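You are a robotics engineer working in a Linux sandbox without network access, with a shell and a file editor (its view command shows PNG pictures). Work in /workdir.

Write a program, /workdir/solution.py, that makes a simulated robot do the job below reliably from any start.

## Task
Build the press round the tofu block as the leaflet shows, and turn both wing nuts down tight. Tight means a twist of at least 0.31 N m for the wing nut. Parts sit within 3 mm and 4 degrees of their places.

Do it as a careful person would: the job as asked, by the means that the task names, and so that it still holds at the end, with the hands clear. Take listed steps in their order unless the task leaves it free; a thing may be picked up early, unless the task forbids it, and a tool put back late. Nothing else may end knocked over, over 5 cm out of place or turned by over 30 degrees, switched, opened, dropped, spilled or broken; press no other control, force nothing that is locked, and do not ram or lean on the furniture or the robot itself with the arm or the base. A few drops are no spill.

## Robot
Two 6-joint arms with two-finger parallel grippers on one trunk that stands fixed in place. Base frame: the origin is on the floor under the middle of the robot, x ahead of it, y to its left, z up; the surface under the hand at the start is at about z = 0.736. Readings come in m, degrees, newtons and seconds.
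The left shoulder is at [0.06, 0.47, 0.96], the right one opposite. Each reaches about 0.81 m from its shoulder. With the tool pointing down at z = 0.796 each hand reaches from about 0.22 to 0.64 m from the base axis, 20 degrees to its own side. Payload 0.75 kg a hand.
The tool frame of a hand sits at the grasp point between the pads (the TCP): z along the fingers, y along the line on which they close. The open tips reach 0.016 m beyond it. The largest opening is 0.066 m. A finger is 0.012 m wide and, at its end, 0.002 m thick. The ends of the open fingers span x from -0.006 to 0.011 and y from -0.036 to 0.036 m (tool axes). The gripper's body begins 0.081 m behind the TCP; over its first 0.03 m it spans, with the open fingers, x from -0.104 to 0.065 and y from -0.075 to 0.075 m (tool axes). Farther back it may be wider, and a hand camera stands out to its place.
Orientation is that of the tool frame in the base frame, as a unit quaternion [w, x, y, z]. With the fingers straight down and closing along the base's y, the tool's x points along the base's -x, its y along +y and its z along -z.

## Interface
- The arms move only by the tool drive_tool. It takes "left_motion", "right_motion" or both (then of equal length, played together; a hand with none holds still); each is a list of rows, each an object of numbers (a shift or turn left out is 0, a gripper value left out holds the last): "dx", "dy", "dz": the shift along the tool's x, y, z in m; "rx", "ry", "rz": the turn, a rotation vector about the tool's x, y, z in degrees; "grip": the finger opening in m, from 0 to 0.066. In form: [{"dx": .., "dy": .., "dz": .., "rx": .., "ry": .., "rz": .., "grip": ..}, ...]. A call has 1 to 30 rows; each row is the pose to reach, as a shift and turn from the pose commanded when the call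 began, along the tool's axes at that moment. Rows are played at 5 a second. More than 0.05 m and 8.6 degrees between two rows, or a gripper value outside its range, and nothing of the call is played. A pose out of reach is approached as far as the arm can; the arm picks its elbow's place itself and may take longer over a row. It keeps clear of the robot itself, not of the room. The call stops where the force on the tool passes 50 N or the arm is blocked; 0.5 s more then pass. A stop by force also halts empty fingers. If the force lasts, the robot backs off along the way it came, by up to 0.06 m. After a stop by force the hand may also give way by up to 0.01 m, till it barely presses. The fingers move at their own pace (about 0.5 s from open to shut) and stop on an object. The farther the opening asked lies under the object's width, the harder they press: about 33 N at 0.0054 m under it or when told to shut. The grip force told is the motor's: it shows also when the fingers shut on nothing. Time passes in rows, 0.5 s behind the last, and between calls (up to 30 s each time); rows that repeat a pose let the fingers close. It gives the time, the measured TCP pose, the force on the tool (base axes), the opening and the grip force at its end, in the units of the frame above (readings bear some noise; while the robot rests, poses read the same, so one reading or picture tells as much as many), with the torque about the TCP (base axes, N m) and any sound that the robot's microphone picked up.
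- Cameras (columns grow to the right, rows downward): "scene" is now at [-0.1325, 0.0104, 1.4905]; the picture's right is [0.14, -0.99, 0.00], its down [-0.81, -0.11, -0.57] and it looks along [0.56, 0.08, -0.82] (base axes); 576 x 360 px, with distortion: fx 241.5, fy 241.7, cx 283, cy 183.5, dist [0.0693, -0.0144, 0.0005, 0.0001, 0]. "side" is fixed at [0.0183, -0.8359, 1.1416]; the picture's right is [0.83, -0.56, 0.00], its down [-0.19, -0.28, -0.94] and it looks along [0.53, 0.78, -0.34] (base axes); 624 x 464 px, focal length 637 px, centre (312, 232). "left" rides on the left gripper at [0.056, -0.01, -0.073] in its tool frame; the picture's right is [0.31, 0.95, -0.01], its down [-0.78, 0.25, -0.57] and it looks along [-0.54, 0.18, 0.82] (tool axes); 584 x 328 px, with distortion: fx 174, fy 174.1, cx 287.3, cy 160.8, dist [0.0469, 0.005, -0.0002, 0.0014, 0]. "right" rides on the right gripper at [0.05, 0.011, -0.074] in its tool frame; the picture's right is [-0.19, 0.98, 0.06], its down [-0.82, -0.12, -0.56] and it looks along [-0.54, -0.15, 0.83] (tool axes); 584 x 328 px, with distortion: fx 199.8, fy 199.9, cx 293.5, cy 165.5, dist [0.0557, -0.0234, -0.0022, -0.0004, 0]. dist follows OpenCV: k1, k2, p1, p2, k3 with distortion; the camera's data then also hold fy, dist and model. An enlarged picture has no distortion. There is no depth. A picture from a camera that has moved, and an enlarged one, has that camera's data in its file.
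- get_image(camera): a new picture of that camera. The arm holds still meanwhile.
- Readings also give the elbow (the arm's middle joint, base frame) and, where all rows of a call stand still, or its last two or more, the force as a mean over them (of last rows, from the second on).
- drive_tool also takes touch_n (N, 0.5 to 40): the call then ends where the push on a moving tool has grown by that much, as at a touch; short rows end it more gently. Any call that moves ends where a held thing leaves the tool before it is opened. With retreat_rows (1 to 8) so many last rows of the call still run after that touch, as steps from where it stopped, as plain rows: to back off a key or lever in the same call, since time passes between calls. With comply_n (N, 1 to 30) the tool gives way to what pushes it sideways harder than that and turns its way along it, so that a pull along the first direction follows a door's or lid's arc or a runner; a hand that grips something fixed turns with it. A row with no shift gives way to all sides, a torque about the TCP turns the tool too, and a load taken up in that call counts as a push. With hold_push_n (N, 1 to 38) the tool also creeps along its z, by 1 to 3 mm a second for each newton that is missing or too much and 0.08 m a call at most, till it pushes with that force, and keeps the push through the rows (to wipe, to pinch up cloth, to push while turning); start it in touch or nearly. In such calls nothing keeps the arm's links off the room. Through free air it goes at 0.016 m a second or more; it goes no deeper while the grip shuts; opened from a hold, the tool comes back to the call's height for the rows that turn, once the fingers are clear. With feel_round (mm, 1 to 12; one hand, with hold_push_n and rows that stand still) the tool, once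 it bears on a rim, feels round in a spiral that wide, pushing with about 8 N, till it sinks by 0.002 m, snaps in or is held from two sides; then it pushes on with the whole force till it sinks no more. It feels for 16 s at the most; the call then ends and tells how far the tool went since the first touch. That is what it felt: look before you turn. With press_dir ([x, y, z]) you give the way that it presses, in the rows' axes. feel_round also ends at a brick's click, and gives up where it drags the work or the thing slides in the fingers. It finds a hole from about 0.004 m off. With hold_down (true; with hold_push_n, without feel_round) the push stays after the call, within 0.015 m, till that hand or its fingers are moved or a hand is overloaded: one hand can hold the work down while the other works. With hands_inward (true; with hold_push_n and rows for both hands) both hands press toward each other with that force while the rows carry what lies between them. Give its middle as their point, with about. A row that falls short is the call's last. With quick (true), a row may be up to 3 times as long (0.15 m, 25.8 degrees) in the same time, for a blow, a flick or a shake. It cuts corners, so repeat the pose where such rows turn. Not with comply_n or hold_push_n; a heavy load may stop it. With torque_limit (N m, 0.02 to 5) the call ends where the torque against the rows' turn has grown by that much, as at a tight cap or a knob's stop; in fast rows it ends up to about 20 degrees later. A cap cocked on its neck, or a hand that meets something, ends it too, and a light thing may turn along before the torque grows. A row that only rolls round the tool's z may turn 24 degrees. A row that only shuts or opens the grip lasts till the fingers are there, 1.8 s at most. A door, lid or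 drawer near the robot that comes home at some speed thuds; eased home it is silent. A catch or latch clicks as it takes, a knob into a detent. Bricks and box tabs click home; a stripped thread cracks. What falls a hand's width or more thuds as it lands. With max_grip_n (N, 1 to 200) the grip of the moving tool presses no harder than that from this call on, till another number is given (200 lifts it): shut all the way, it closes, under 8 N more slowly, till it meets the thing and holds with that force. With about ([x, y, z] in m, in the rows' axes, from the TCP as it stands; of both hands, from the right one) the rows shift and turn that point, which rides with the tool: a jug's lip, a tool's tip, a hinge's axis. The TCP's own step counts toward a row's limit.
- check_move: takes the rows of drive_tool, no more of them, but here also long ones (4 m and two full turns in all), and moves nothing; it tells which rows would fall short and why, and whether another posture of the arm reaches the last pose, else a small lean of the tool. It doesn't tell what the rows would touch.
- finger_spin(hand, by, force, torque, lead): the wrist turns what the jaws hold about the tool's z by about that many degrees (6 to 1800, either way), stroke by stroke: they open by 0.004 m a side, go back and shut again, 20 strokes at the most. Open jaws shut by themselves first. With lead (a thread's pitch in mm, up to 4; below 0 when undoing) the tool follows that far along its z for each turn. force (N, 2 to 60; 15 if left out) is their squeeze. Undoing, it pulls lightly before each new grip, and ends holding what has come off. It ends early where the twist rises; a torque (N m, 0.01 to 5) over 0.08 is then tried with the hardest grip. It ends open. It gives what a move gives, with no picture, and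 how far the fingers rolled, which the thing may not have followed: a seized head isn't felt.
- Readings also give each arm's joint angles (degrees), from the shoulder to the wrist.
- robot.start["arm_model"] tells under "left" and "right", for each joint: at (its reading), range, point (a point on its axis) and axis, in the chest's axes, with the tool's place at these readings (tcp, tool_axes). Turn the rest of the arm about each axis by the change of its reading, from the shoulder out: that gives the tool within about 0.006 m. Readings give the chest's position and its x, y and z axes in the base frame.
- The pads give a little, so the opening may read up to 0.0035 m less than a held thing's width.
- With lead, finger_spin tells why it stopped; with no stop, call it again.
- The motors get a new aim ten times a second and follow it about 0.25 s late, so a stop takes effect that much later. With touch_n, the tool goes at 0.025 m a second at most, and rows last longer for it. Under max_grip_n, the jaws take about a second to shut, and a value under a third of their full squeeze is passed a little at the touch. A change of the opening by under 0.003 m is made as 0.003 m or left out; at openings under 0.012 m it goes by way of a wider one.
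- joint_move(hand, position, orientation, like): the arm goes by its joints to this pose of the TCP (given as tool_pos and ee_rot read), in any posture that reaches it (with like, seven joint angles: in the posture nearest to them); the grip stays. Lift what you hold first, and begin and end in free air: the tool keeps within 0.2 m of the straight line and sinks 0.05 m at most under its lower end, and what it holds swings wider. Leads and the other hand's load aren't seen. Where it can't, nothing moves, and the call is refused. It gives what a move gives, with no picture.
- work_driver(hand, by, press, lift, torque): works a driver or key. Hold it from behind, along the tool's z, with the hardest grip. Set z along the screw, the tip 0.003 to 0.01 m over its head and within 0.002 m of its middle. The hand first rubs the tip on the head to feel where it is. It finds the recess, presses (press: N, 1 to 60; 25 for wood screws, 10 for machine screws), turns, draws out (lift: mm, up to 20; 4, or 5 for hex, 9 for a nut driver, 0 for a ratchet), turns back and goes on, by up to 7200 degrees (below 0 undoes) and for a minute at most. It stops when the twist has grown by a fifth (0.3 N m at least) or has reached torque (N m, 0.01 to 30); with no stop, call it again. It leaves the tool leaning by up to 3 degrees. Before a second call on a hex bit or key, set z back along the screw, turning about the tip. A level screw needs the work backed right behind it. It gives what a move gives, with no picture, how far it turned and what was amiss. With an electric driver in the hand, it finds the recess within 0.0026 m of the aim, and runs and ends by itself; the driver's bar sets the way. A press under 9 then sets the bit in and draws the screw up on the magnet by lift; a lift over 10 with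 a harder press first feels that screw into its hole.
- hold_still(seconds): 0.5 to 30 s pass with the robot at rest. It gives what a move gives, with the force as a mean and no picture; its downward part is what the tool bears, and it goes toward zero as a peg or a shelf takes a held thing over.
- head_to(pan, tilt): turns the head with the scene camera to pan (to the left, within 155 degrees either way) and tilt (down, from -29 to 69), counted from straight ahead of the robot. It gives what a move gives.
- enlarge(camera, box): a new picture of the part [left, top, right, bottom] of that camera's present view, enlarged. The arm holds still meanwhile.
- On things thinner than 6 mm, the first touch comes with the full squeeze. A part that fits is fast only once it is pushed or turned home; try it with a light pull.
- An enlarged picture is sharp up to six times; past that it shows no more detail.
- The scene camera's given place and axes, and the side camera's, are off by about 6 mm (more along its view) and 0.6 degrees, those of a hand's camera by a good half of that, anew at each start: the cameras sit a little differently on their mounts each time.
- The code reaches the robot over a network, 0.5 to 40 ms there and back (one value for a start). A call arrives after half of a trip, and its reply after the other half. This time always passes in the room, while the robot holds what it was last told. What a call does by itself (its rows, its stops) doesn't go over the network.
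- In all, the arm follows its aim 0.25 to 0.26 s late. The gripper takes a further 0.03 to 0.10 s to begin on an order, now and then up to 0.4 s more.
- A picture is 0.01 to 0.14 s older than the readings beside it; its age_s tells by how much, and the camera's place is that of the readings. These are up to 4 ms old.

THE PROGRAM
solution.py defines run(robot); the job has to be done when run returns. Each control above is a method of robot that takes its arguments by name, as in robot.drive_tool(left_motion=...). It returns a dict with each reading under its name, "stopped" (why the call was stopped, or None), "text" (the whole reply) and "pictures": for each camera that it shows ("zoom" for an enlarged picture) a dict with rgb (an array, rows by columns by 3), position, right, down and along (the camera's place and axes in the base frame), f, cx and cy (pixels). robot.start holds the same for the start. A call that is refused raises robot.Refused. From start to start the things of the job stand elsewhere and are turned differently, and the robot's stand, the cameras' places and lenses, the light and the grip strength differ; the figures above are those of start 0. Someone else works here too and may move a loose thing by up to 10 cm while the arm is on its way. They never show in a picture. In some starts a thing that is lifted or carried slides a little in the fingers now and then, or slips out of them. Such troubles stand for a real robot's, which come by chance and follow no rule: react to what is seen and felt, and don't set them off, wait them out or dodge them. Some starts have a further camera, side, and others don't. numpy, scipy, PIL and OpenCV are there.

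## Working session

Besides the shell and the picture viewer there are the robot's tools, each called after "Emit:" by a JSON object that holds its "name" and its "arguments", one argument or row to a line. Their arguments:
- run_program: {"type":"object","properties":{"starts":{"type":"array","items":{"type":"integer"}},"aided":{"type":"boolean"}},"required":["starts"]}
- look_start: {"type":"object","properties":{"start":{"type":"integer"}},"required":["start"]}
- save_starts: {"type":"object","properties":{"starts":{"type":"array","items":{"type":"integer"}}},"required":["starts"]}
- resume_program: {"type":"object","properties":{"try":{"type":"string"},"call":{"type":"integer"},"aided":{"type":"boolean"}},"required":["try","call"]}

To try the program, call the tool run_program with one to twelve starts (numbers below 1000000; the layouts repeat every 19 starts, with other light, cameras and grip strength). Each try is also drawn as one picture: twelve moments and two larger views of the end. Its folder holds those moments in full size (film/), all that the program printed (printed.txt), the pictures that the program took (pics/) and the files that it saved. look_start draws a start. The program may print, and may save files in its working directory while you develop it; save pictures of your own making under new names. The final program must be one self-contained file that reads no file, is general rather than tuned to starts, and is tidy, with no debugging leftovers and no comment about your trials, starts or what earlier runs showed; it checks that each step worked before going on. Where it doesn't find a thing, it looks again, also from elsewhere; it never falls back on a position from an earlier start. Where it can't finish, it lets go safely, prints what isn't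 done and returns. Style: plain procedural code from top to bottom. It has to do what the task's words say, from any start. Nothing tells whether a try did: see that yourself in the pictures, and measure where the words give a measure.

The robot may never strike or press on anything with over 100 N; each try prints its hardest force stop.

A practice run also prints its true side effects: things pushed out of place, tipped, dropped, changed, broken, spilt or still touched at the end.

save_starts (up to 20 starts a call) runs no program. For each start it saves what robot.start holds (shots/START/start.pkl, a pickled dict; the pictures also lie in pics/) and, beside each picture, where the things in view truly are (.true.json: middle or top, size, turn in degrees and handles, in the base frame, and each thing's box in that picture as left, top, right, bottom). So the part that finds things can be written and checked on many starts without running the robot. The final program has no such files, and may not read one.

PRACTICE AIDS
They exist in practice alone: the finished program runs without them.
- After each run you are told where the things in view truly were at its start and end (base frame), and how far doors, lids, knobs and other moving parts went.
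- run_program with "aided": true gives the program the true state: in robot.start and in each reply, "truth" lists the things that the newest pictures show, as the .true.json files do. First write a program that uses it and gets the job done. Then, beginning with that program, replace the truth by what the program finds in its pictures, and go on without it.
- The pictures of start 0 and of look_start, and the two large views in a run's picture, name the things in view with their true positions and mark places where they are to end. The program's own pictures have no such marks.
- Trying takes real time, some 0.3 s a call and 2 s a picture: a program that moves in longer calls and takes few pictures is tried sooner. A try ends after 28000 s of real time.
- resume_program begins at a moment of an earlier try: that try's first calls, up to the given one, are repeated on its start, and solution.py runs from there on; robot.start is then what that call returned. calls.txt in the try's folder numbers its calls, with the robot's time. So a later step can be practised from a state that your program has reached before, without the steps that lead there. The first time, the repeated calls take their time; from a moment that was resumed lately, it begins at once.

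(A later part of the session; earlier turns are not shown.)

```bash
cd /workdir && wc -l src/*.py && cat build.py devlog.py
```

```text
   94 src/a_geometry.py
  225 src/b_shapes.py
  287 src/c_vision.py
   74 src/d_search.py
  100 src/e_kinematics.py
  142 src/f_motion.py
  229 src/g_look.py
  199 src/h_plan.py
   85 src/i_steps.py
   56 src/j_base.py
  146 src/k_build.py
 1637 total
# build.py [script.py|-] [run_dir call]  -> dev solution.py
import sys,glob,pickle,zlib,base64,json
from dev import loadpic
s=''.join(open(f).read() for f in sorted(glob.glob('/workdir/src/*.py')))+open('/workdir/devlog.py').read()
if len(sys.argv)>2:
    run=sys.argv[2]; cell=pickle.load(open('%s/cell%03d.pkl'%(run,int(sys.argv[3])),'rb')); st=run.split('start')[1].split('_')[0].strip('/')
    first=sorted(glob.glob(f'/workdir/runs/*_start{st}/pics/000_left.png'))[0]
    pics={c:loadpic(first.replace('left',c)) for c in('left','right','scene')}
    for p in pics.values(): p['rgb']=p['rgb'].shape
    s+='STATE=%r\n'%base64.b64encode(zlib.compress(pickle.dumps((cell,pics))))
if sys.argv[1]!='-': s+=open(sys.argv[1]).read()
open('/workdir/solution.py','w').write(s); compile(s,'s','exec')
import pickle, time
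np.set_printoptions(suppress=True, linewidth=200, precision=2)
U6=np.r_[[MM]*3,[DEG]*3]
class Log:
    def __init__(s, robot):
        s.robot=robot; s.start=robot.start; s.Refused=robot.Refused; s.n=0; s.last=None
        s.f=open('log.pkl','wb'); s.rec('start',{},robot.start)
    def rec(s,name,kw,r):
        r=dict(r); r['pictures']={k:{a:b for a,b in v.items() if a!='rgb'} for k,v in r.get('pictures',{}).items()}
        pickle.dump((name,kw,r),s.f); s.f.flush()
    def __getattr__(s,name):
        if name.startswith('__'): raise AttributeError(name)
        def f(**kw):
            s.n+=1
            r=getattr(s.robot,name)(**kw); s.rec(name,kw,r)
            if 'time' in r: s.last=r
            if r.get('stopped'): print('  [%d] STOP'%s.n,name,r['stopped'])
            snd=[k+': '+str(v) for k,v in r.items() if 'sound' in k.lower() or 'heard' in k.lower()]
            if snd: print('  [%d]'%s.n,snd)
            return r
        return f
import zlib, base64
_fit_hand=fit_hand; ROB=[None]
def _overlay(view,bodies,others):
    im=cv2.resize(view['rgb'],None,fx=2,fy=2,interpolation=cv2.INTER_CUBIC)
    s=visible_samples(view,list(bodies),list(others)+view.get('hiding',[]),5)
    for p,c in zip(s['pixel'],s['crease']):
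        q=((p+0.5)*2-0.5).round().astype(int)
        im[max(q[1],0):q[1]+2,max(q[0],0):q[0]+2]=(0,255,255) if c else (255,0,255)
    return im
def fit_hand(arm,own,other,bodies,freedoms,others=()):
    P=true_pose(arm,own[0]['joints']); r=_fit_hand(arm,own,other,bodies,freedoms,others)
    if freedoms:
        n=ROB[0].n; t=freedoms[-1]['members'][0]
        for i,v in enumerate(own+other): cv2.imwrite('look%03d_%d.jpg'%(n,i),_overlay(v,bodies,others)[...,::-1])
        print('  [%d] look'%n,t['kind'],'m %.2f/%d'%(t['match'],t['seen']),'views',np.array([v['match'] for v in own+other]),'hand',(difference(P,r[0])/U6).round(1),'moved',(freedoms[-1]['basis']@freedoms[-1]['amount']/U6).round(1))
    return r
def save(cell):
    c={k:v for k,v in cell.items() if k not in('robot','shapes')}; sh=[p.pop('shape') for p in cell['parts']]
    open('cell%03d.pkl'%cell['robot'].n,'wb').write(pickle.dumps(c)); print('  checkpoint',cell['robot'].n)
    for p,s in zip(cell['parts'],sh): p['shape']=s
def begin(robot):
    robot=ROB[0]=Log(robot)
    if 'STATE' in globals():
        cell,pics=pickle.loads(zlib.decompress(base64.b64decode(STATE))); cell['robot']=robot; resize(cell,cell['size'])
        robot.start=dict(robot.start,pictures={k:dict(v,rgb=np.zeros(v['rgb'],np.uint8)) for k,v in pics.items()})
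        return cell
    cell=survey(robot); save(cell); return cell
def gd(g):
    P=g['pose']; z=P[:3,2]; return 'at %s tilt %.0f lean %.0f w%.0f o%.0f'%((carry_points(P,[.0027,0,.016])/MM).round(),np.arctan2(z[0],-z[2])/DEG,np.arcsin(z[1])/DEG,g['width']/MM,g['opening']/MM)
```

```bash
cd /workdir && cat src/a_geometry.py src/b_shapes.py
```

```text
"""Builds the tofu press round the tofu block and tightens both wing nuts.

The parts are found by fitting their shapes to the edges in the pictures. The same fit tells where a hand truly is
and how a part sits in its fingers, so every part is aimed by sight and checked once it has been let go.
"""
import itertools

import cv2
import numpy as np
from scipy.ndimage import gaussian_filter1d
from scipy.spatial import ConvexHull
from scipy.spatial.transform import Rotation

MM = 0.001
DEG = np.pi / 180
X, Y, Z = np.eye(3)


class Failed(Exception):
    """A step did not work."""


# ---------------------------------------------------------------- geometry

def unit(v):
    return v / (np.linalg.norm(v, axis=-1, keepdims=True) + 1e-12)


def length(v):
    return float(np.linalg.norm(v))


def wrap(angle, period=2 * np.pi):
    return (angle + period / 2) % period - period / 2


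def ramp(value, low, high):
    return np.clip((value - low) / (high - low), 0, 1)


def interpolate(wanted, marks, rows):
    return np.stack([np.interp(wanted, marks, column) for column in np.transpose(rows)], 1)


def shift(by):
    pose = np.eye(4)
    pose[:3, 3] = by
    return pose


def turn(vector, about=(0, 0, 0)):
    pose = np.eye(4)
    pose[:3, :3] = cv2.Rodrigues(np.array(vector, float))[0]
    pose[:3, 3] = about - pose[:3, :3] @ about
    return pose


def turn_vector(pose):
    return Rotation.from_matrix(pose[:3, :3]).as_rotvec()


def inverse(pose):
    result = np.eye(4)
    result[:3, :3] = pose[:3, :3].T
    result[:3, 3] = -pose[:3, 3] @ pose[:3, :3]
    return result


def carry_points(pose, points):
    return np.asarray(points) @ pose[:3, :3].T + pose[:3, 3]


def twist(vector, about):
    """The motion that turns by vector[3:] about a point and shifts by vector[:3]."""
    return shift(vector[:3]) @ turn(vector[3:], about)


def difference(pose, goal):
    """The shift and turn that take pose to goal."""
    return np.r_[goal[:3, 3] - pose[:3, 3], turn_vector(goal @ inverse(pose))]


def between(pose, goal, share):
    return twist(difference(pose, goal) * share, pose[:3, 3]) @ pose


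def yaw_of(pose):
    return np.arctan2(pose[1, 0], pose[0, 0])


def level_pose(place, yaw):
    return shift(place) @ turn(Z * yaw)



# ---------------------------------------------------------------- shapes
# A shape is drawn in mm, with x along its length and its origin under its middle. It has lines (edges that can be
# seen) and solids (convex pieces that hide things and can be bumped into). A body is a shape with a pose.

PLAIN, WOOD, WHITE, GREEN, BLUE, BLACK, ANY = range(7)
DECK, BED, ROD_X, ROD_TOP = 22, 24, 103, 138
SIDE_Y, END_X, BOARD, NOTCH_WIDTH, NOTCH_DEPTH = 35, 67, 12, 13.5, 10.3
TOFU, PLATE, BAR, COLLAR, HUB = 40, 34, 18, 10, 10
DISH_FLOOR, TIP = 4, 16


def new_shape():
    return dict(lines=[], solids=[])


def add_line(shape, a, b, face1, face2, radius, paint, trust=1.0):
    """A straight edge between two faces, rounded with that radius."""
    a, b, face1, face2 = (np.array(v, float) for v in (a, b, face1, face2))
    size = length(b - a)
    along = (b - a) / size
    gap = min(radius + 0.7, size / 2)
    steps = np.linspace(gap, size - gap, max(1, int(size - 2 * gap)))
    core = a + steps[:, None] * along - radius * (face1 + face2) / max(1 + face1 @ face2, 0.2)
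    shape["lines"].append((core, along, face1, face2, radius, paint, trust))


def add_solid(shape, corners, paint, radius=0.0):
    corners = np.array(corners, float)
    planes = np.unique(np.round(ConvexHull(corners).equations, 5), axis=0)
    shape["solids"].append(dict(corners=corners, planes=planes, paint=paint, skin=0.2 + 0.35 * radius))


def box_corners(low, high):
    return [(x, y, z) for x in (low[0], high[0]) for y in (low[1], high[1]) for z in (low[2], high[2])]


def add_outline(shape, outline, width, radius, paint, trust=1.0):
    """The edges of an anticlockwise outline in x and z that is drawn out along y."""
    corners = np.array([(x, 0, z) for x, z in outline], float)
    ways = unit(np.roll(corners, -1, 0) - corners)
    faces = np.cross(Y, ways)
    for i, a in enumerate(corners):
        b = corners[(i + 1) % len(corners)]
        for side in (Y, -Y):
            add_line(shape, a + side * width / 2, b + side * width / 2, faces[i], side, radius, paint, trust)
        if faces[i - 1] @ ways[i] < 0:
            add_line(shape, a - Y * width / 2, a + Y * width / 2, faces[i - 1], faces[i], radius, paint, trust)


def add_block(shape, long, wide, foot, top, radius, paint, trust=1.0):
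    half = long / 2
    add_outline(shape, [(-half, foot), (half, foot), (half, top), (-half, top)], wide, radius, paint, trust)
    add_solid(shape, box_corners((-half, -wide / 2, foot), (half, wide / 2, top)), paint, radius)


def ring_ways(count):
    angles = np.arange(count) * 2 * np.pi / count
    return np.stack([np.cos(angles), np.sin(angles), 0 * angles], 1)


def add_circle(shape, centre, size, face, outward, radius, paint, trust=1.0):
    ways = ring_ways(int(8 * size))
    core = np.array(centre) + ways * size - radius * (face + outward * ways)
    for part in np.array_split(np.arange(len(ways)), 6):
        shape["lines"].append((core[part], np.cross(Z, ways[part]), face, outward * ways[part], radius, paint, trust))


def add_round(shape, x, size, foot, top, paint, trust=1.0):
    """An upright cylinder with its two flanks."""
    steps = np.linspace(foot + 1.5, top - 1.5, int(top - foot - 2))
    for along in (Z, -Z):
        shape["lines"].append((X * x + steps[:, None] * Z, along, 0 * Z, 0 * Z, size, paint, trust))
    add_solid(shape, [X * x + way * size + Z * z for way in ring_ways(12) for z in (foot, top)], paint, 1.0)


def distinct_ways(ways):
    return np.unique(np.round(ways * np.sign(ways @ [1, 0.31, 0.17])[:, None], 4), axis=0)


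def finished(shape, size):
    """The shape in metres (size is that of one drawn mm), with its lines as arrays of samples."""
    lines = shape["lines"]
    result = dict(solids=[], edges=np.eye(3))
    for solid in shape["solids"]:
        corners = solid["corners"] * size
        result["solids"].append(dict(corners=corners, planes=solid["planes"] * [1, 1, 1, size], paint=solid["paint"],
                                     skin=solid["skin"] * size, middle=corners.mean(0),
                                     span=np.linalg.norm(corners - corners.mean(0), axis=1).max()))
    result["corners"] = np.concatenate([solid["corners"] for solid in result["solids"]])
    result["firsts"] = np.cumsum([0] + [len(solid["corners"]) for solid in result["solids"]])[:-1]
    result["faces"] = distinct_ways(np.concatenate([solid["planes"][:, :3] for solid in result["solids"]]))
    result["span"] = np.linalg.norm(result["corners"], axis=1).max()
    result["top"] = result["corners"][:, 2].max()
    if lines:
        for column, name in enumerate(("core", "along", "face1", "face2")):
            result[name] = np.concatenate([np.broadcast_to(line[column], line[0].shape) for line in lines])
        for column, name in enumerate(("radius", "paint", "trust"), 4):
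            result[name] = np.concatenate([np.full(len(line[0]), line[column]) for line in lines])
        result["line"] = np.concatenate([np.full(len(line[0]), i) for i, line in enumerate(lines)])
        result["step"] = np.concatenate([np.arange(len(line[0])) - len(line[0]) // 2 for line in lines])
        result["core"] = result["core"] * size
        result["radius"] = result["radius"] * size
    return result


def box_shape(low, high):
    shape = new_shape()
    add_solid(shape, box_corners(low, high), ANY)
    return finished(shape, MM)


def board_shape(notch_at, high, below, above):
    shape = new_shape()
    half, t = notch_at + 1.5 * BOARD, BOARD / 2
    inner, outer = notch_at - NOTCH_WIDTH / 2, notch_at + NOTCH_WIDTH / 2
    rims = []
    for notched in (below, above):
        notch = [(-outer, 0), (-outer, NOTCH_DEPTH), (-inner, NOTCH_DEPTH), (-inner, 0)] if notched else []
        rims.append([(-half, 0)] + notch + [(-x, z) for x, z in notch[::-1]] + [(half, 0)])
    add_outline(shape, rims[0] + [(-x, high - z) for x, z in rims[1]], BOARD, 0.7, WOOD)
    add_solid(shape, box_corners((-half, -t, NOTCH_DEPTH * below), (half, t, high - NOTCH_DEPTH * above)), WOOD)
    for low, top in ((-half, -outer), (-inner, inner), (outer, half)):
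        add_solid(shape, box_corners((low, -t, 0), (top, t, high)), WOOD, 0.7)
    return shape


def dish_shape():
    shape = new_shape()
    add_solid(shape, box_corners((-69, -37, 0), (69, 37, DISH_FLOOR)), BLUE)
    for out, along, far, half in ((X, Y, 72.5, 31), (-X, Y, 72.5, 31), (Y, X, 40.5, 63), (-Y, X, 40.5, 63)):
        a, b = out * far + along * half, out * far - along * half
        add_line(shape, a + 8 * Z, b + 8 * Z, out, Z, 1.0, BLUE)
        add_line(shape, a - 2 * out, b - 2 * out, out, -Z, 1.0, BLUE, 0.5)
        add_line(shape, a + 8 * Z - 3 * out, b + 8 * Z - 3 * out, -out, Z, 0.5, BLUE, 0.5)
        add_solid(shape, box_corners(b - 3 * out - 5 * along, a + 5 * along + 8 * Z), BLUE)
    return shape


def part_shapes(size):
    shapes = {kind: new_shape() for kind in ("base", "tofu", "plate", "bar", "collar", "nut")}
    shapes["dish"] = dish_shape()
    shapes["narrow side"] = board_shape(END_X, 20, False, True)
    shapes["wide end"] = board_shape(SIDE_Y, 40, True, True)
    shapes["wide side"] = board_shape(END_X, 40, True, True)
    shapes["narrow end"] = board_shape(SIDE_Y, 20, True, False)
    add_block(shapes["base"], 244, 136, 4, DECK, 2.0, WOOD)
    add_block(shapes["base"], 120, 56, DECK, BED, 0.3, WOOD, 0.5)
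    add_block(shapes["tofu"], 114, 50, 0, TOFU, 2.5, WHITE)
    add_block(shapes["plate"], 119, 55, 0, 12, 1.5, WOOD)
    add_block(shapes["plate"], 72, 24, 12, PLATE, 1.5, WOOD)
    add_block(shapes["bar"], 244, 28, 0, BAR, 0.8, WOOD)
    for side in (-1, 1):
        x = side * ROD_X
        add_round(shapes["base"], x, 3.8, DECK + 6, ROD_TOP, ANY)
        add_circle(shapes["base"], (x, 0, ROD_TOP), 3.8, Z, 1, 1.0, ANY, 0.5)
        add_solid(shapes["base"], [X * x + way * 7.5 + Z * z for way in ring_ways(6) for z in (DECK, DECK + 6)], ANY)
        add_circle(shapes["bar"], (x, 0, BAR), 4.8, Z, -1, 0.0, WOOD, 0.5)
        wing = [(7.6, 1.4), (11.5, 1.4), (20.9, 10.6), (20.9, 19.6), (13, 19.8), (7.6, 11)]
        wing = [(side * along, z) for along, z in wing][::side]
        add_outline(shapes["nut"], wing, 3.7, 0.3, WOOD)
        add_solid(shapes["nut"], [(along, y, z) for along, z in wing for y in (-1.85, 1.85)], WOOD)
    for kind, paint, radius, hole, high in (("collar", GREEN, 10.8, 4.7, COLLAR), ("nut", WOOD, 8.25, 4.2, HUB)):
        add_round(shapes[kind], 0, radius, 0, high, paint)
        add_circle(shapes[kind], Z * high, radius, Z, 1, 0.7, paint)
        add_circle(shapes[kind], Z * 0, radius, -Z, 1, 0.7, paint)
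        add_circle(shapes[kind], Z * high, hole, Z, -1, 0.0, paint, 0.4)
    return {kind: finished(shape, size) for kind, shape in shapes.items()}


def gripper_shape(opening, lens):
    """The gripper in its tool frame; lens is the place of its camera. Only the fingers' ends have lines."""
    shape = new_shape()
    sections = ((-2.3, 7.7, 0, 1.6, TIP), (-14.4, 14.2, 3.4, 16.6, -17), (-28, 28, 5, 27, -40), (-27, 27, 6, 27, -50),
                (-20, 20, 6, 27, -72))
    for side in (-1, 1):
        levels = np.array([[(x, side * (opening / MM / 2 + y), z) for x, y in ((x0, y0), (x1, y0), (x1, y1), (x0, y1))]
                           for x0, x1, y0, y1, z in sections])
        tip, upper = levels[:2]
        faces = unit(np.cross(np.roll(tip, -1, 0) - tip, upper - tip))
        faces *= np.sign(((tip - levels[:2].mean((0, 1))) * faces).sum(1))[:, None]
        for i in range(4):
            add_line(shape, tip[i], upper[i], faces[i - 1], faces[i], 0.1, BLACK)
            add_line(shape, tip[i - 1], tip[i], faces[i - 1], Z, 0.1, BLACK)
        add_solid(shape, np.concatenate(levels[:2]), BLACK)
        add_solid(shape, np.concatenate(levels[1:]), BLACK)
    rail = box_corners((-20, -75, -101), (20, 75, -74))
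    flange = box_corners((-21, -75, -101), (21, 75, -96)) + box_corners((-37, -20, -101), (37, 20, -96))
    motor = box_corners((-42, -16, -190), (20, 16, -101))
    bracket = [(x, y, z) for y in (-22, 22)
               for x, z in ((-42, -135), (-42, -116), (-104, -92), (-118, -116), (-76, -140))]
    camera = box_corners(lens / MM - (10, 15, 24), lens / MM + (20, 15, 6))
    for corners in (rail, flange, motor, bracket, camera):
        add_solid(shape, corners, BLACK)
    shape = finished(shape, MM)
    shape["edges"] = distinct_ways(np.r_[shape["along"], [Z]])
    return shape


def gaps(shape, poses, bodies, far=0.03):
    """For each pose of the shape, how far it is at least from the nearest of the bodies (far at the most)."""
    result = np.full(len(poses), far)
    for body in bodies:
        other = body["shape"]
        local = inverse(body["pose"]) @ np.asarray(poses)
        axes = local[:, :3, :3].swapaxes(1, 2)
        corners = shape["corners"] @ axes + local[:, None, :3, 3]
        apart = np.maximum(corners.min(1) - other["corners"].max(0), other["corners"].min(0) - corners.max(1))
        near = np.flatnonzero(apart.max(1) < far)
        if len(near):
            crossed = np.cross((shape["edges"] @ axes[near])[:, :, None], other["edges"]).reshape(len(near), -1, 3)
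            ways = np.concatenate([unit(crossed + 1e-6), shape["faces"] @ axes[near],
                                   np.tile(other["faces"], (len(near), 1, 1))], 1).swapaxes(1, 2)
            own, theirs = corners[near] @ ways, other["corners"] @ ways
            low, high = (end.reduceat(own, shape["firsts"], 1)[:, :, None] for end in (np.minimum, np.maximum))
            under, over = (end.reduceat(theirs, other["firsts"], 1)[:, None] for end in (np.minimum, np.maximum))
            result[near] = np.minimum(result[near], np.maximum(low - over, under - high).max(3).min((1, 2)))
    return result


def lowest(shape, poses):
    poses = np.asarray(poses)
    return (poses[..., 2, :3] @ shape["corners"].T).min(-1) + poses[..., 2, 3]
```

```bash
cd /workdir && cat src/c_vision.py src/d_search.py
```

```text
# ---------------------------------------------------------------- pictures

def camera_pose(picture):
    axes = np.stack([picture["right"], picture["down"], picture["along"]], 1)
    pose = shift(picture["position"])
    pose[:3, :3] = Rotation.from_matrix(axes).as_matrix()
    return pose


def project(view, points):
    local = carry_points(inverse(view["pose"]), points)
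    depth = local[..., 2]
    return local[..., :2] / np.maximum(depth, 1e-4)[..., None] * view["f"] + view["centre"], depth


def pixel_rays(view, pixels):
    flat = (pixels - view["centre"]) / view["f"]
    return np.concatenate([flat, np.ones_like(flat[..., :1])], -1) @ view["pose"][:3, :3].T


def on_level(view, pixels, height):
    rays = pixel_rays(view, pixels)
    eye = view["pose"][:3, 3]
    return eye + rays * (height - eye[2]) / np.minimum(rays[..., 2:], -1e-3)


def table_grey(picture, table):
    """The colour that the bare table has in this camera."""
    rgb = cv2.blur(picture["rgb"].astype(np.float32), (3, 3))[::2, ::2]
    view = dict(pose=camera_pose(picture), f=picture["f"], centre=np.array([picture["cx"], picture["cy"]]))
    rows, columns = np.indices(rgb.shape[:2]) * 2.0
    spots = on_level(view, np.stack([columns, rows], -1), table)
    colours = rgb[(abs(spots[..., 0] - 0.48) < 0.22) & (abs(spots[..., 1]) < 0.5)] + 1
    colours = colours[colours.sum(1) > 0.6 * np.percentile(colours.sum(1), 70)]
    tints = np.log(colours[:, 0] / colours[:, 2])
    return np.median(colours[tints < np.percentile(tints, 20) + 0.12], 0)


def make_view(picture, grey, pose):
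    """A picture without distortion and colour cast, with maps of how well each pixel suits each paint."""
    rgb = picture["rgb"].astype(np.float32)
    f, cx, cy = picture["f"], picture["cx"], picture["cy"]
    height, width = rgb.shape[:2]
    valid = np.ones((height, width), np.uint8)
    if np.any(picture.get("dist", 0)):
        lens = np.array([[f, 0, cx], [0, picture["fy"], cy], [0, 0, 1.0]])
        ideal = np.array([[f, 0, cx], [0, f, cy], [0, 0, 1.0]])
        maps = cv2.initUndistortRectifyMap(lens, np.array(picture["dist"], float), None, ideal, (width, height), 5)
        rgb = cv2.remap(rgb, *maps, cv2.INTER_CUBIC, borderMode=cv2.BORDER_REPLICATE).clip(0)
        valid = cv2.remap(valid, *maps, cv2.INTER_NEAREST)
    valid = cv2.erode(valid, np.ones((7, 7), np.uint8), borderValue=0)
    picture = dict(rgb=rgb.clip(0, 255).astype(np.uint8))
    rgb = rgb / grey.astype(np.float32)
    red, green, blue = cv2.split(rgb)
    light = 0.3 * red + 0.55 * green + 0.15 * blue
    tones = cv2.merge([light, 0.7 * (red - blue), 1.2 * (green - (red + blue) / 2)])
    red, green, blue = cv2.split(cv2.GaussianBlur(rgb, (0, 0), 0.8))
    warmth = (red - blue) / (red + 0.05)
    wood = ramp(warmth, 0.2, 0.33)
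    white = np.maximum(ramp(warmth, 0.04, 0.1) * ramp(red, 0.7, 1.1), ramp(light, 1.25, 1.5)) * ramp(warmth, 0.42, 0.3)
    leaf = ramp((green - red) / (green + 0.08), 0.1, 0.25) * ramp((green - blue) / (green + 0.08), -0.03, 0.04)
    plain = 1 - np.maximum(np.maximum(wood, leaf), 0.6 * white)
    cool, black = ramp(warmth, 0.02, -0.06), ramp(red, 0.95, 0.6) * (1 - wood)
    paints = np.stack([plain, wood, white, leaf, cool, black, np.full_like(red, 0.8)], -1)
    return dict(pose=pose, f=f, centre=np.array([cx, cy]) - 0.5, tones=tones, paints=paints, valid=valid > 0,
                rgb=picture["rgb"])


def in_picture(view, pixels, depth):
    height, width = view["valid"].shape
    columns = np.clip(pixels[..., 0], 0, width - 1).astype(int)
    rows = np.clip(pixels[..., 1], 0, height - 1).astype(int)
    return view["valid"][rows, columns] & (depth > 0.02)


def read_at(image, pixels):
    spots = pixels.reshape(len(pixels), -1, 2).astype(np.float32)
    values = cv2.remap(image, spots, None, cv2.INTER_LINEAR, borderMode=cv2.BORDER_REPLICATE)
    return values.reshape(pixels.shape[:-1] + image.shape[2:])


# ---------------------------------------------------------------- fitting shapes to edges

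def first_hits(eye, points, bodies):
    """Where the rays from eye through points first meet a body (1 is at the point), and the paint there."""
    reach = np.full(len(points), np.inf)
    paint = np.full(len(points), PLAIN)
    ways = unit(points - eye)
    for body in bodies:
        axes = body["pose"][:3, :3]
        start = (eye - body["pose"][:3, 3]) @ axes
        for solid in body["shape"]["solids"]:
            to_middle = axes @ (solid["middle"] - start)
            grown = body.get("margin", 0) - solid["skin"]
            span = solid["span"] + 2 * body.get("margin", 0)
            near = np.flatnonzero(to_middle @ to_middle - (ways @ to_middle) ** 2 < span ** 2)
            if not len(near):
                continue
            outside = solid["planes"][:, :3] @ start + solid["planes"][:, 3] - grown
            rate = (points[near] - eye) @ (axes @ solid["planes"][:, :3].T)
            crossing = -outside / np.where(abs(rate) < 1e-12, 1e-12, rate)
            enter = np.where(rate < 0, crossing, 0).max(1)
            leave = np.where(rate >= 0, crossing, np.inf).min(1)
            hit = (enter < leave) & (enter < reach[near]) & (enter > 0)
            reach[near[hit]] = enter[hit]
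            paint[near[hit]] = solid["paint"]
    return reach, paint


def visible_samples(view, bodies, others, spacing):
    """Points on those edges of the bodies that the view shows, about so many pixels apart."""
    eye = view["pose"][:3, 3]
    found = []
    for number, body in enumerate(bodies):
        shape = body["shape"]
        sight = unit(shape["core"] - carry_points(inverse(body["pose"]), eye))
        facing1, facing2 = -(sight * shape["face1"]).sum(1), -(sight * shape["face2"]).sum(1)
        bisector = shape["face1"] + shape["face2"]
        flank = ~bisector.any(1)
        across = np.cross(shape["along"], sight)
        slant = np.linalg.norm(across, axis=1)
        across = unit(across) * np.where((across * bisector).sum(1) < 0, -1, 1)[:, None]
        crease = np.minimum(facing1, facing2) > 0.02
        local = shape["core"] + shape["radius"][:, None] * np.where(crease[:, None], unit(bisector), across)
        points = carry_points(body["pose"], local)
        pixels, depth = project(view, points)
        density = view["f"] / np.maximum(depth, 0.02) * MM
        stride = np.clip(np.round(spacing / (density * slant + 1e-6)), 1, 14).astype(int)
        keep = (flank | (np.maximum(facing1, facing2) > 0.02)) & (slant > 0.25) & (shape["step"] % stride == 0)
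        keep = np.flatnonzero(keep & in_picture(view, pixels, depth))
        way, out = (project(view, carry_points(body["pose"], local[keep] + 1e-5 * v[keep]))[0] - pixels[keep]
                    for v in (shape["along"], across))
        normal = unit(way)[:, ::-1] * [1, -1]
        normal *= np.where((normal * out).sum(1) < 0, -1, 1)[:, None]
        found.append(dict(body=np.full(len(keep), number), local=local[keep], point=points[keep], pixel=pixels[keep],
                          normal=normal, density=density[keep], crease=crease[keep], paint=shape["paint"][keep],
                          trust=shape["trust"][keep], line=shape["line"][keep] + 1000 * number,
                          out=across[keep] @ body["pose"][:3, :3].T))
    samples = {name: np.concatenate([one[name] for one in found]) for name in found[0]}
    count = len(samples["point"])
    beside = samples["point"] + samples["out"] * (2.5 * MM / samples["density"])[:, None]
    reach, paint = first_hits(eye, np.concatenate([samples["point"], beside]), bodies + others)
    distance = np.linalg.norm(samples["point"] - eye, axis=1)
    samples["behind"] = np.where(samples["crease"], samples["paint"], paint[count:])
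    clear = (1 - reach[:count]) * distance < 0.5 * MM
    return {name: values[clear] for name, values in samples.items()}


def edge_candidates(view, samples, reach):
    """For each sample the offsets of the likeliest edges along its normal, and how good they look."""
    step = 0.5 if reach.max() < 12 else 1.0
    half = int((reach.max() + 4) / step)
    offsets = np.arange(-half, half + 1) * step
    normal = samples["normal"][:, None]
    spots = samples["pixel"][:, None] + offsets[:, None] * normal
    tones = sum(read_at(view["tones"], spots + k * normal[..., ::-1] * [1, -1]) for k in (-1.5, 0, 1.5)) / 3
    slope = gaussian_filter1d(tones, 0.8 / step, axis=1, order=1) / step
    strength = np.linalg.norm(slope, axis=2)
    contrast = 3 * strength / (tones[..., 0] + 0.3)
    paints = read_at(view["paints"], spots)
    rows = np.arange(len(spots))
    inside = np.roll(paints[rows, :, samples["paint"]], int(2 / step), 1)
    outside = np.roll(paints[rows, :, samples["behind"]], -int(3 / step), 1)
    quality = contrast ** 2 / (contrast ** 2 + 0.1 ** 2) * (0.15 + 0.85 * inside) * (0.3 + 0.7 * outside)
    before, after = np.roll(strength, 1, 1), np.roll(strength, -1, 1)
    quality *= (strength > before) & (strength >= after) & (abs(offsets) <= reach[:, None])
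    places = offsets + step * 0.5 * (before - after) / np.minimum(before + after - 2 * strength, -1e-9)
    best = np.argsort(-quality, 1)[:, :4]
    quality = np.take_along_axis(quality, best, 1)
    return np.where(quality > 0, np.take_along_axis(places, best, 1), 0), quality


def freedom(members, about, spread, axes=np.eye(3)):
    """Bodies and views that may move together. spread: the likely shifts and turns along axes, or a covariance."""
    spread = np.array(spread, float)
    if spread.ndim == 2:
        basis = np.linalg.cholesky(spread + 1e-12 * np.eye(6))
    else:
        basis = (np.kron(np.eye(2), axes) * spread)[:, spread > 0]
    return dict(members=members, about=np.array(about), basis=basis, amount=np.zeros(basis.shape[1]))


def sliding(body, far, angle):
    return freedom([body], body["pose"][:3, 3], [far, far, 0, 0, 0, angle])


def among(thing, things):
    return any(thing is other for other in things)


def sample_rates(view, bodies, samples, freedoms):
    """How far each sample moves along its normal, in pixels, with each way in which things may move."""
    local = carry_points(inverse(view["pose"]), samples["point"])
    normal = samples["normal"]
    pull = np.c_[normal, -(normal * local[:, :2]).sum(1) / local[:, 2]] * (view["f"] / local[:, 2:])
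    pull = pull @ view["pose"][:3, :3].T
    blocks = []
    for free in freedoms:
        moves = np.array([among(body, free["members"]) for body in bodies], float) - among(view, free["members"])
        rates = np.c_[pull, np.cross(samples["point"] - free["about"], pull)] @ free["basis"]
        blocks.append(rates * moves[samples["body"], None])
    return np.concatenate(blocks, 1)


def match_edges(rates, places, quality, weight, amount, starts, blurs):
    """Improves several guesses at once while the pull of the edges is narrowed; gives the best and its doubt."""
    rates, places, quality = (v.astype(np.float32) for v in (rates, places, quality))
    size = len(amount)
    steps = starts
    for blur in blurs:
        misses = places - (steps.astype(np.float32) @ rates.T)[..., None]
        likely = quality * np.exp(-0.5 * np.minimum((misses / blur) ** 2, 40))
        total = likely.sum(2)
        pull = weight * np.minimum(total, 1) * total / (total + 0.1) / (1 + 0.3 * blur ** 2)
        miss = (likely * misses).sum(2) / (total + 1e-9)
        stiffness = (rates.T * pull[:, None]) @ rates + np.eye(size)
        steps = steps + np.linalg.solve(stiffness, ((pull * miss) @ rates - steps - amount)[..., None])[..., 0]
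    scores = likely.max(2) @ np.sqrt(weight) - 0.5 * ((steps + amount) ** 2).sum(1)
    return steps[np.argmax(scores)], np.linalg.inv(stiffness[np.argmax(scores)])


def fit(views, bodies, freedoms, others=(), rounds=3, guess=True):
    """Moves what is free till the bodies' edges lie on the pictures' edges. others only hide things.

    Each body gets "seen" (its samples in sight) and "match" (the share of them that found their edge); each freedom
    gets "doubt", the covariance that is left.
    """
    random = np.random.default_rng(0)
    size = sum(len(free["amount"]) for free in freedoms)
    doubt = np.eye(size)
    for body in bodies:
        body.update(seen=0, match=0.0)
    for view in views:
        view["match"] = 0.0
    for free in freedoms:
        free["doubt"] = free["basis"] @ free["basis"].T
    for lap in range(rounds):
        columns = []
        for number, view in enumerate(views):
            samples = visible_samples(view, bodies, list(others) + view.get("hiding", []), 9 if lap == 0 else 6)
            if len(samples["body"]) < 3:
                continue
            rates = sample_rates(view, bodies, samples, freedoms)
            spread = np.sqrt(((rates @ doubt) * rates).sum(1))
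            places, quality = edge_candidates(view, samples, np.minimum(3 * spread + (5 if lap == 1 else 3), 70))
            _, line, counts = np.unique(samples["line"], return_inverse=True, return_counts=True)
            bias = 0.15 ** 2 + (np.where(samples["crease"], 0.2, 0.1) * samples["density"]) ** 2
            weight = samples["trust"] * np.where(samples["crease"], 0.4, 1) / (0.3 ** 2 + counts[line] * bias)
            columns.append((rates, places, quality, weight, spread, samples["body"], np.full(len(weight), number),
                            samples["trust"] * np.where(samples["behind"] == samples["paint"], 0.3, 1)))
            view["last"] = (samples, places, quality)
        if not columns:
            return
        rates, places, quality, weight, spread, owner, source, worth = (np.concatenate(c) for c in zip(*columns))
        amount = np.concatenate([free["amount"] for free in freedoms])
        starts = np.zeros((1, size))
        blurs = [2.0, 1.4, 1.0, 0.8, 0.8] if lap < rounds - 1 else [1.0, 0.8, 0.8, 0.8]
        wide = np.percentile(spread, 85)
        if guess and lap == 0 and wide > 1.5:
            blur = float(np.clip(0.3 * wide, 2, 7))
            some = random.permutation(len(weight))[:300]
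            guesses = random.normal(size=(3000 if wide > 5 else 400, size))
            guesses *= random.uniform(0.2, 1.3, (len(guesses), 1))
            misses = ((places[some] - (guesses @ rates[some].T)[..., None]) / blur).astype(np.float32)
            scores = (quality[some].astype(np.float32) / (1 + misses ** 2)).max(2) @ np.sqrt(weight[some])
            starts = np.r_[starts, guesses[np.argsort(-scores)[:24 if wide > 5 else 8]]]
            blurs = np.geomspace(blur * 1.2, 1.2, 9)
        step, doubt = match_edges(rates, places, quality, weight, amount, starts, blurs)
        first = 0
        for free in freedoms:
            own = slice(first, first + len(free["amount"]))
            first = own.stop
            motion = twist(free["basis"] @ step[own], free["about"])
            free["amount"] = free["amount"] + step[own]
            free["doubt"] = free["basis"] @ doubt[own, own] @ free["basis"].T
            free["about"] = carry_points(motion, free["about"])
            for member in free["members"]:
                member["pose"] = motion @ member["pose"]
    hits = ramp((quality * np.exp(-0.5 * ((places - (rates @ step)[:, None]) / 1.3) ** 2)).max(1), 0.05, 0.4)
    for number, body in enumerate(bodies):
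        own = owner == number
        body.update(seen=int(own.sum()), match=float(hits[own] @ worth[own] / (worth[own].sum() + 1e-9)))
    for number, view in enumerate(views):
        own = source == number
        view["match"] = float(hits[own] @ worth[own] / (worth[own].sum() + 1e-9))


# ---------------------------------------------------------------- searching for parts

def covered_by(view, bodies):
    """The pixels that these bodies cover."""
    mask = np.zeros(view["valid"].shape, np.uint8)
    for body in bodies:
        for solid in body["shape"]["solids"]:
            pixels, depth = project(view, carry_points(body["pose"], solid["corners"]))
            if (depth > 0.005).sum() > 2:
                cv2.fillConvexPoly(mask, cv2.convexHull(pixels[depth > 0.005].round().astype(np.int32)), 1)
    return cv2.dilate(mask, np.ones((3, 3), np.uint8)) > 0


def values_at(view, image, points):
    pixels = (project(view, points)[0] + 0.5).clip(0, np.array(image.shape[::-1]) - 1).astype(int)
    return image[pixels[..., 1], pixels[..., 0]]


def likely_poses(view, shape, rest, area, known):
    """Poses in which the shape's outline would suit the colours in the view, with their scores.

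    rest is how it lies and how high, area is (x from, x to, y from, y to), and known bodies may hide it.
    """
    bisector = shape["face1"] + shape["face2"]
    paint = shape["paint"][0]
    usable = np.flatnonzero(bisector.any(1) & (shape["paint"] == paint) & (shape["trust"] == 1))
    some = np.random.default_rng(0).permutation(usable)[:140]
    radius = np.linalg.norm(shape["core"][some], axis=1).max()
    step = np.clip(radius / 8, 2 * MM, 4 * MM)
    edge = shape["core"][some] + shape["radius"][some, None] * bisector[some]
    inner, outer = edge - 0.5 * step * bisector[some], edge + 0.8 * step * bisector[some]
    covered = covered_by(view, known + view.get("hiding", []))
    fresh = view["paints"][..., paint] * view["valid"] * ~covered
    painted, bare = fresh + 0.55 * covered, 1 - fresh
    places = np.mgrid[area[0]:area[1]:step, area[2]:area[3]:step, 0:1].reshape(3, -1).T
    middle = carry_points(rest, inner.mean(0))
    places = places[values_at(view, cv2.dilate(fresh, np.ones((15, 15), np.uint8)), places + middle * Z) > 0.4]
    poses, scores = [], []
    for yaw in np.arange(0, np.pi if abs(rest[2, 2]) > 0.9 else 2 * np.pi, step / radius):
        pose = turn(Z * yaw) @ shift(-middle * [1, 1, 0]) @ rest
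        cover = values_at(view, painted, places[:, None] + carry_points(pose, inner[:14])).mean(1)
        best = np.argsort(-cover)[:400]
        spots = places[best[cover[best] > 0.45]][:, None]
        inside, outside = spots + carry_points(pose, inner), spots + carry_points(pose, outer)
        sight = (inside - view["pose"][:3, 3]) @ pose[:3, :3]
        rim = (sight * shape["face1"][some]).sum(2) * (sight * shape["face2"][some]).sum(2) < 0
        suits = values_at(view, painted, inside) * (0.3 + 0.7 * values_at(view, bare, outside))
        score = (suits * rim).sum(1) / (rim.sum(1) + 1)
        for best in np.argsort(-score)[:12]:
            poses.append(shift(spots[best, 0]) @ pose)
            scores.append(score[best])
    return [(scores[i], poses[i]) for i in np.argsort(scores)[::-1] if scores[i] > 0.35]


def same_place(pose, other, radius):
    turned = np.sqrt(max(0, 1 - (pose[:3, 0] @ other[:3, 0]) ** 2)) + length(pose[:3, 2] - other[:3, 2])
    return length(pose[:3, 3] - other[:3, 3]) + turned * radius < 0.1 * radius + 9 * MM


def search(views, shape, rests, area, known, tries=6):
    """The bodies of this shape that the views seem to show, the likeliest first."""
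    guesses = [guess for view in views for rest in rests for guess in likely_poses(view, shape, rest, area, known)]
    radius = np.linalg.norm(shape["core"], axis=1).max()
    tried, found = [], []
    for score, pose in sorted(guesses, key=lambda guess: -guess[0]):
        if len(tried) < tries and not any(same_place(pose, other, radius) for other in tried):
            tried.append(pose)
            body = dict(shape=shape, pose=pose)
            fit(views, [body], [sliding(body, 3 * MM, 4 * MM / radius)], known)
            body["merit"] = 0.75 * body["match"] + 0.25 * score
            found.append(body)
    return sorted(found, key=lambda body: -body["merit"])
```

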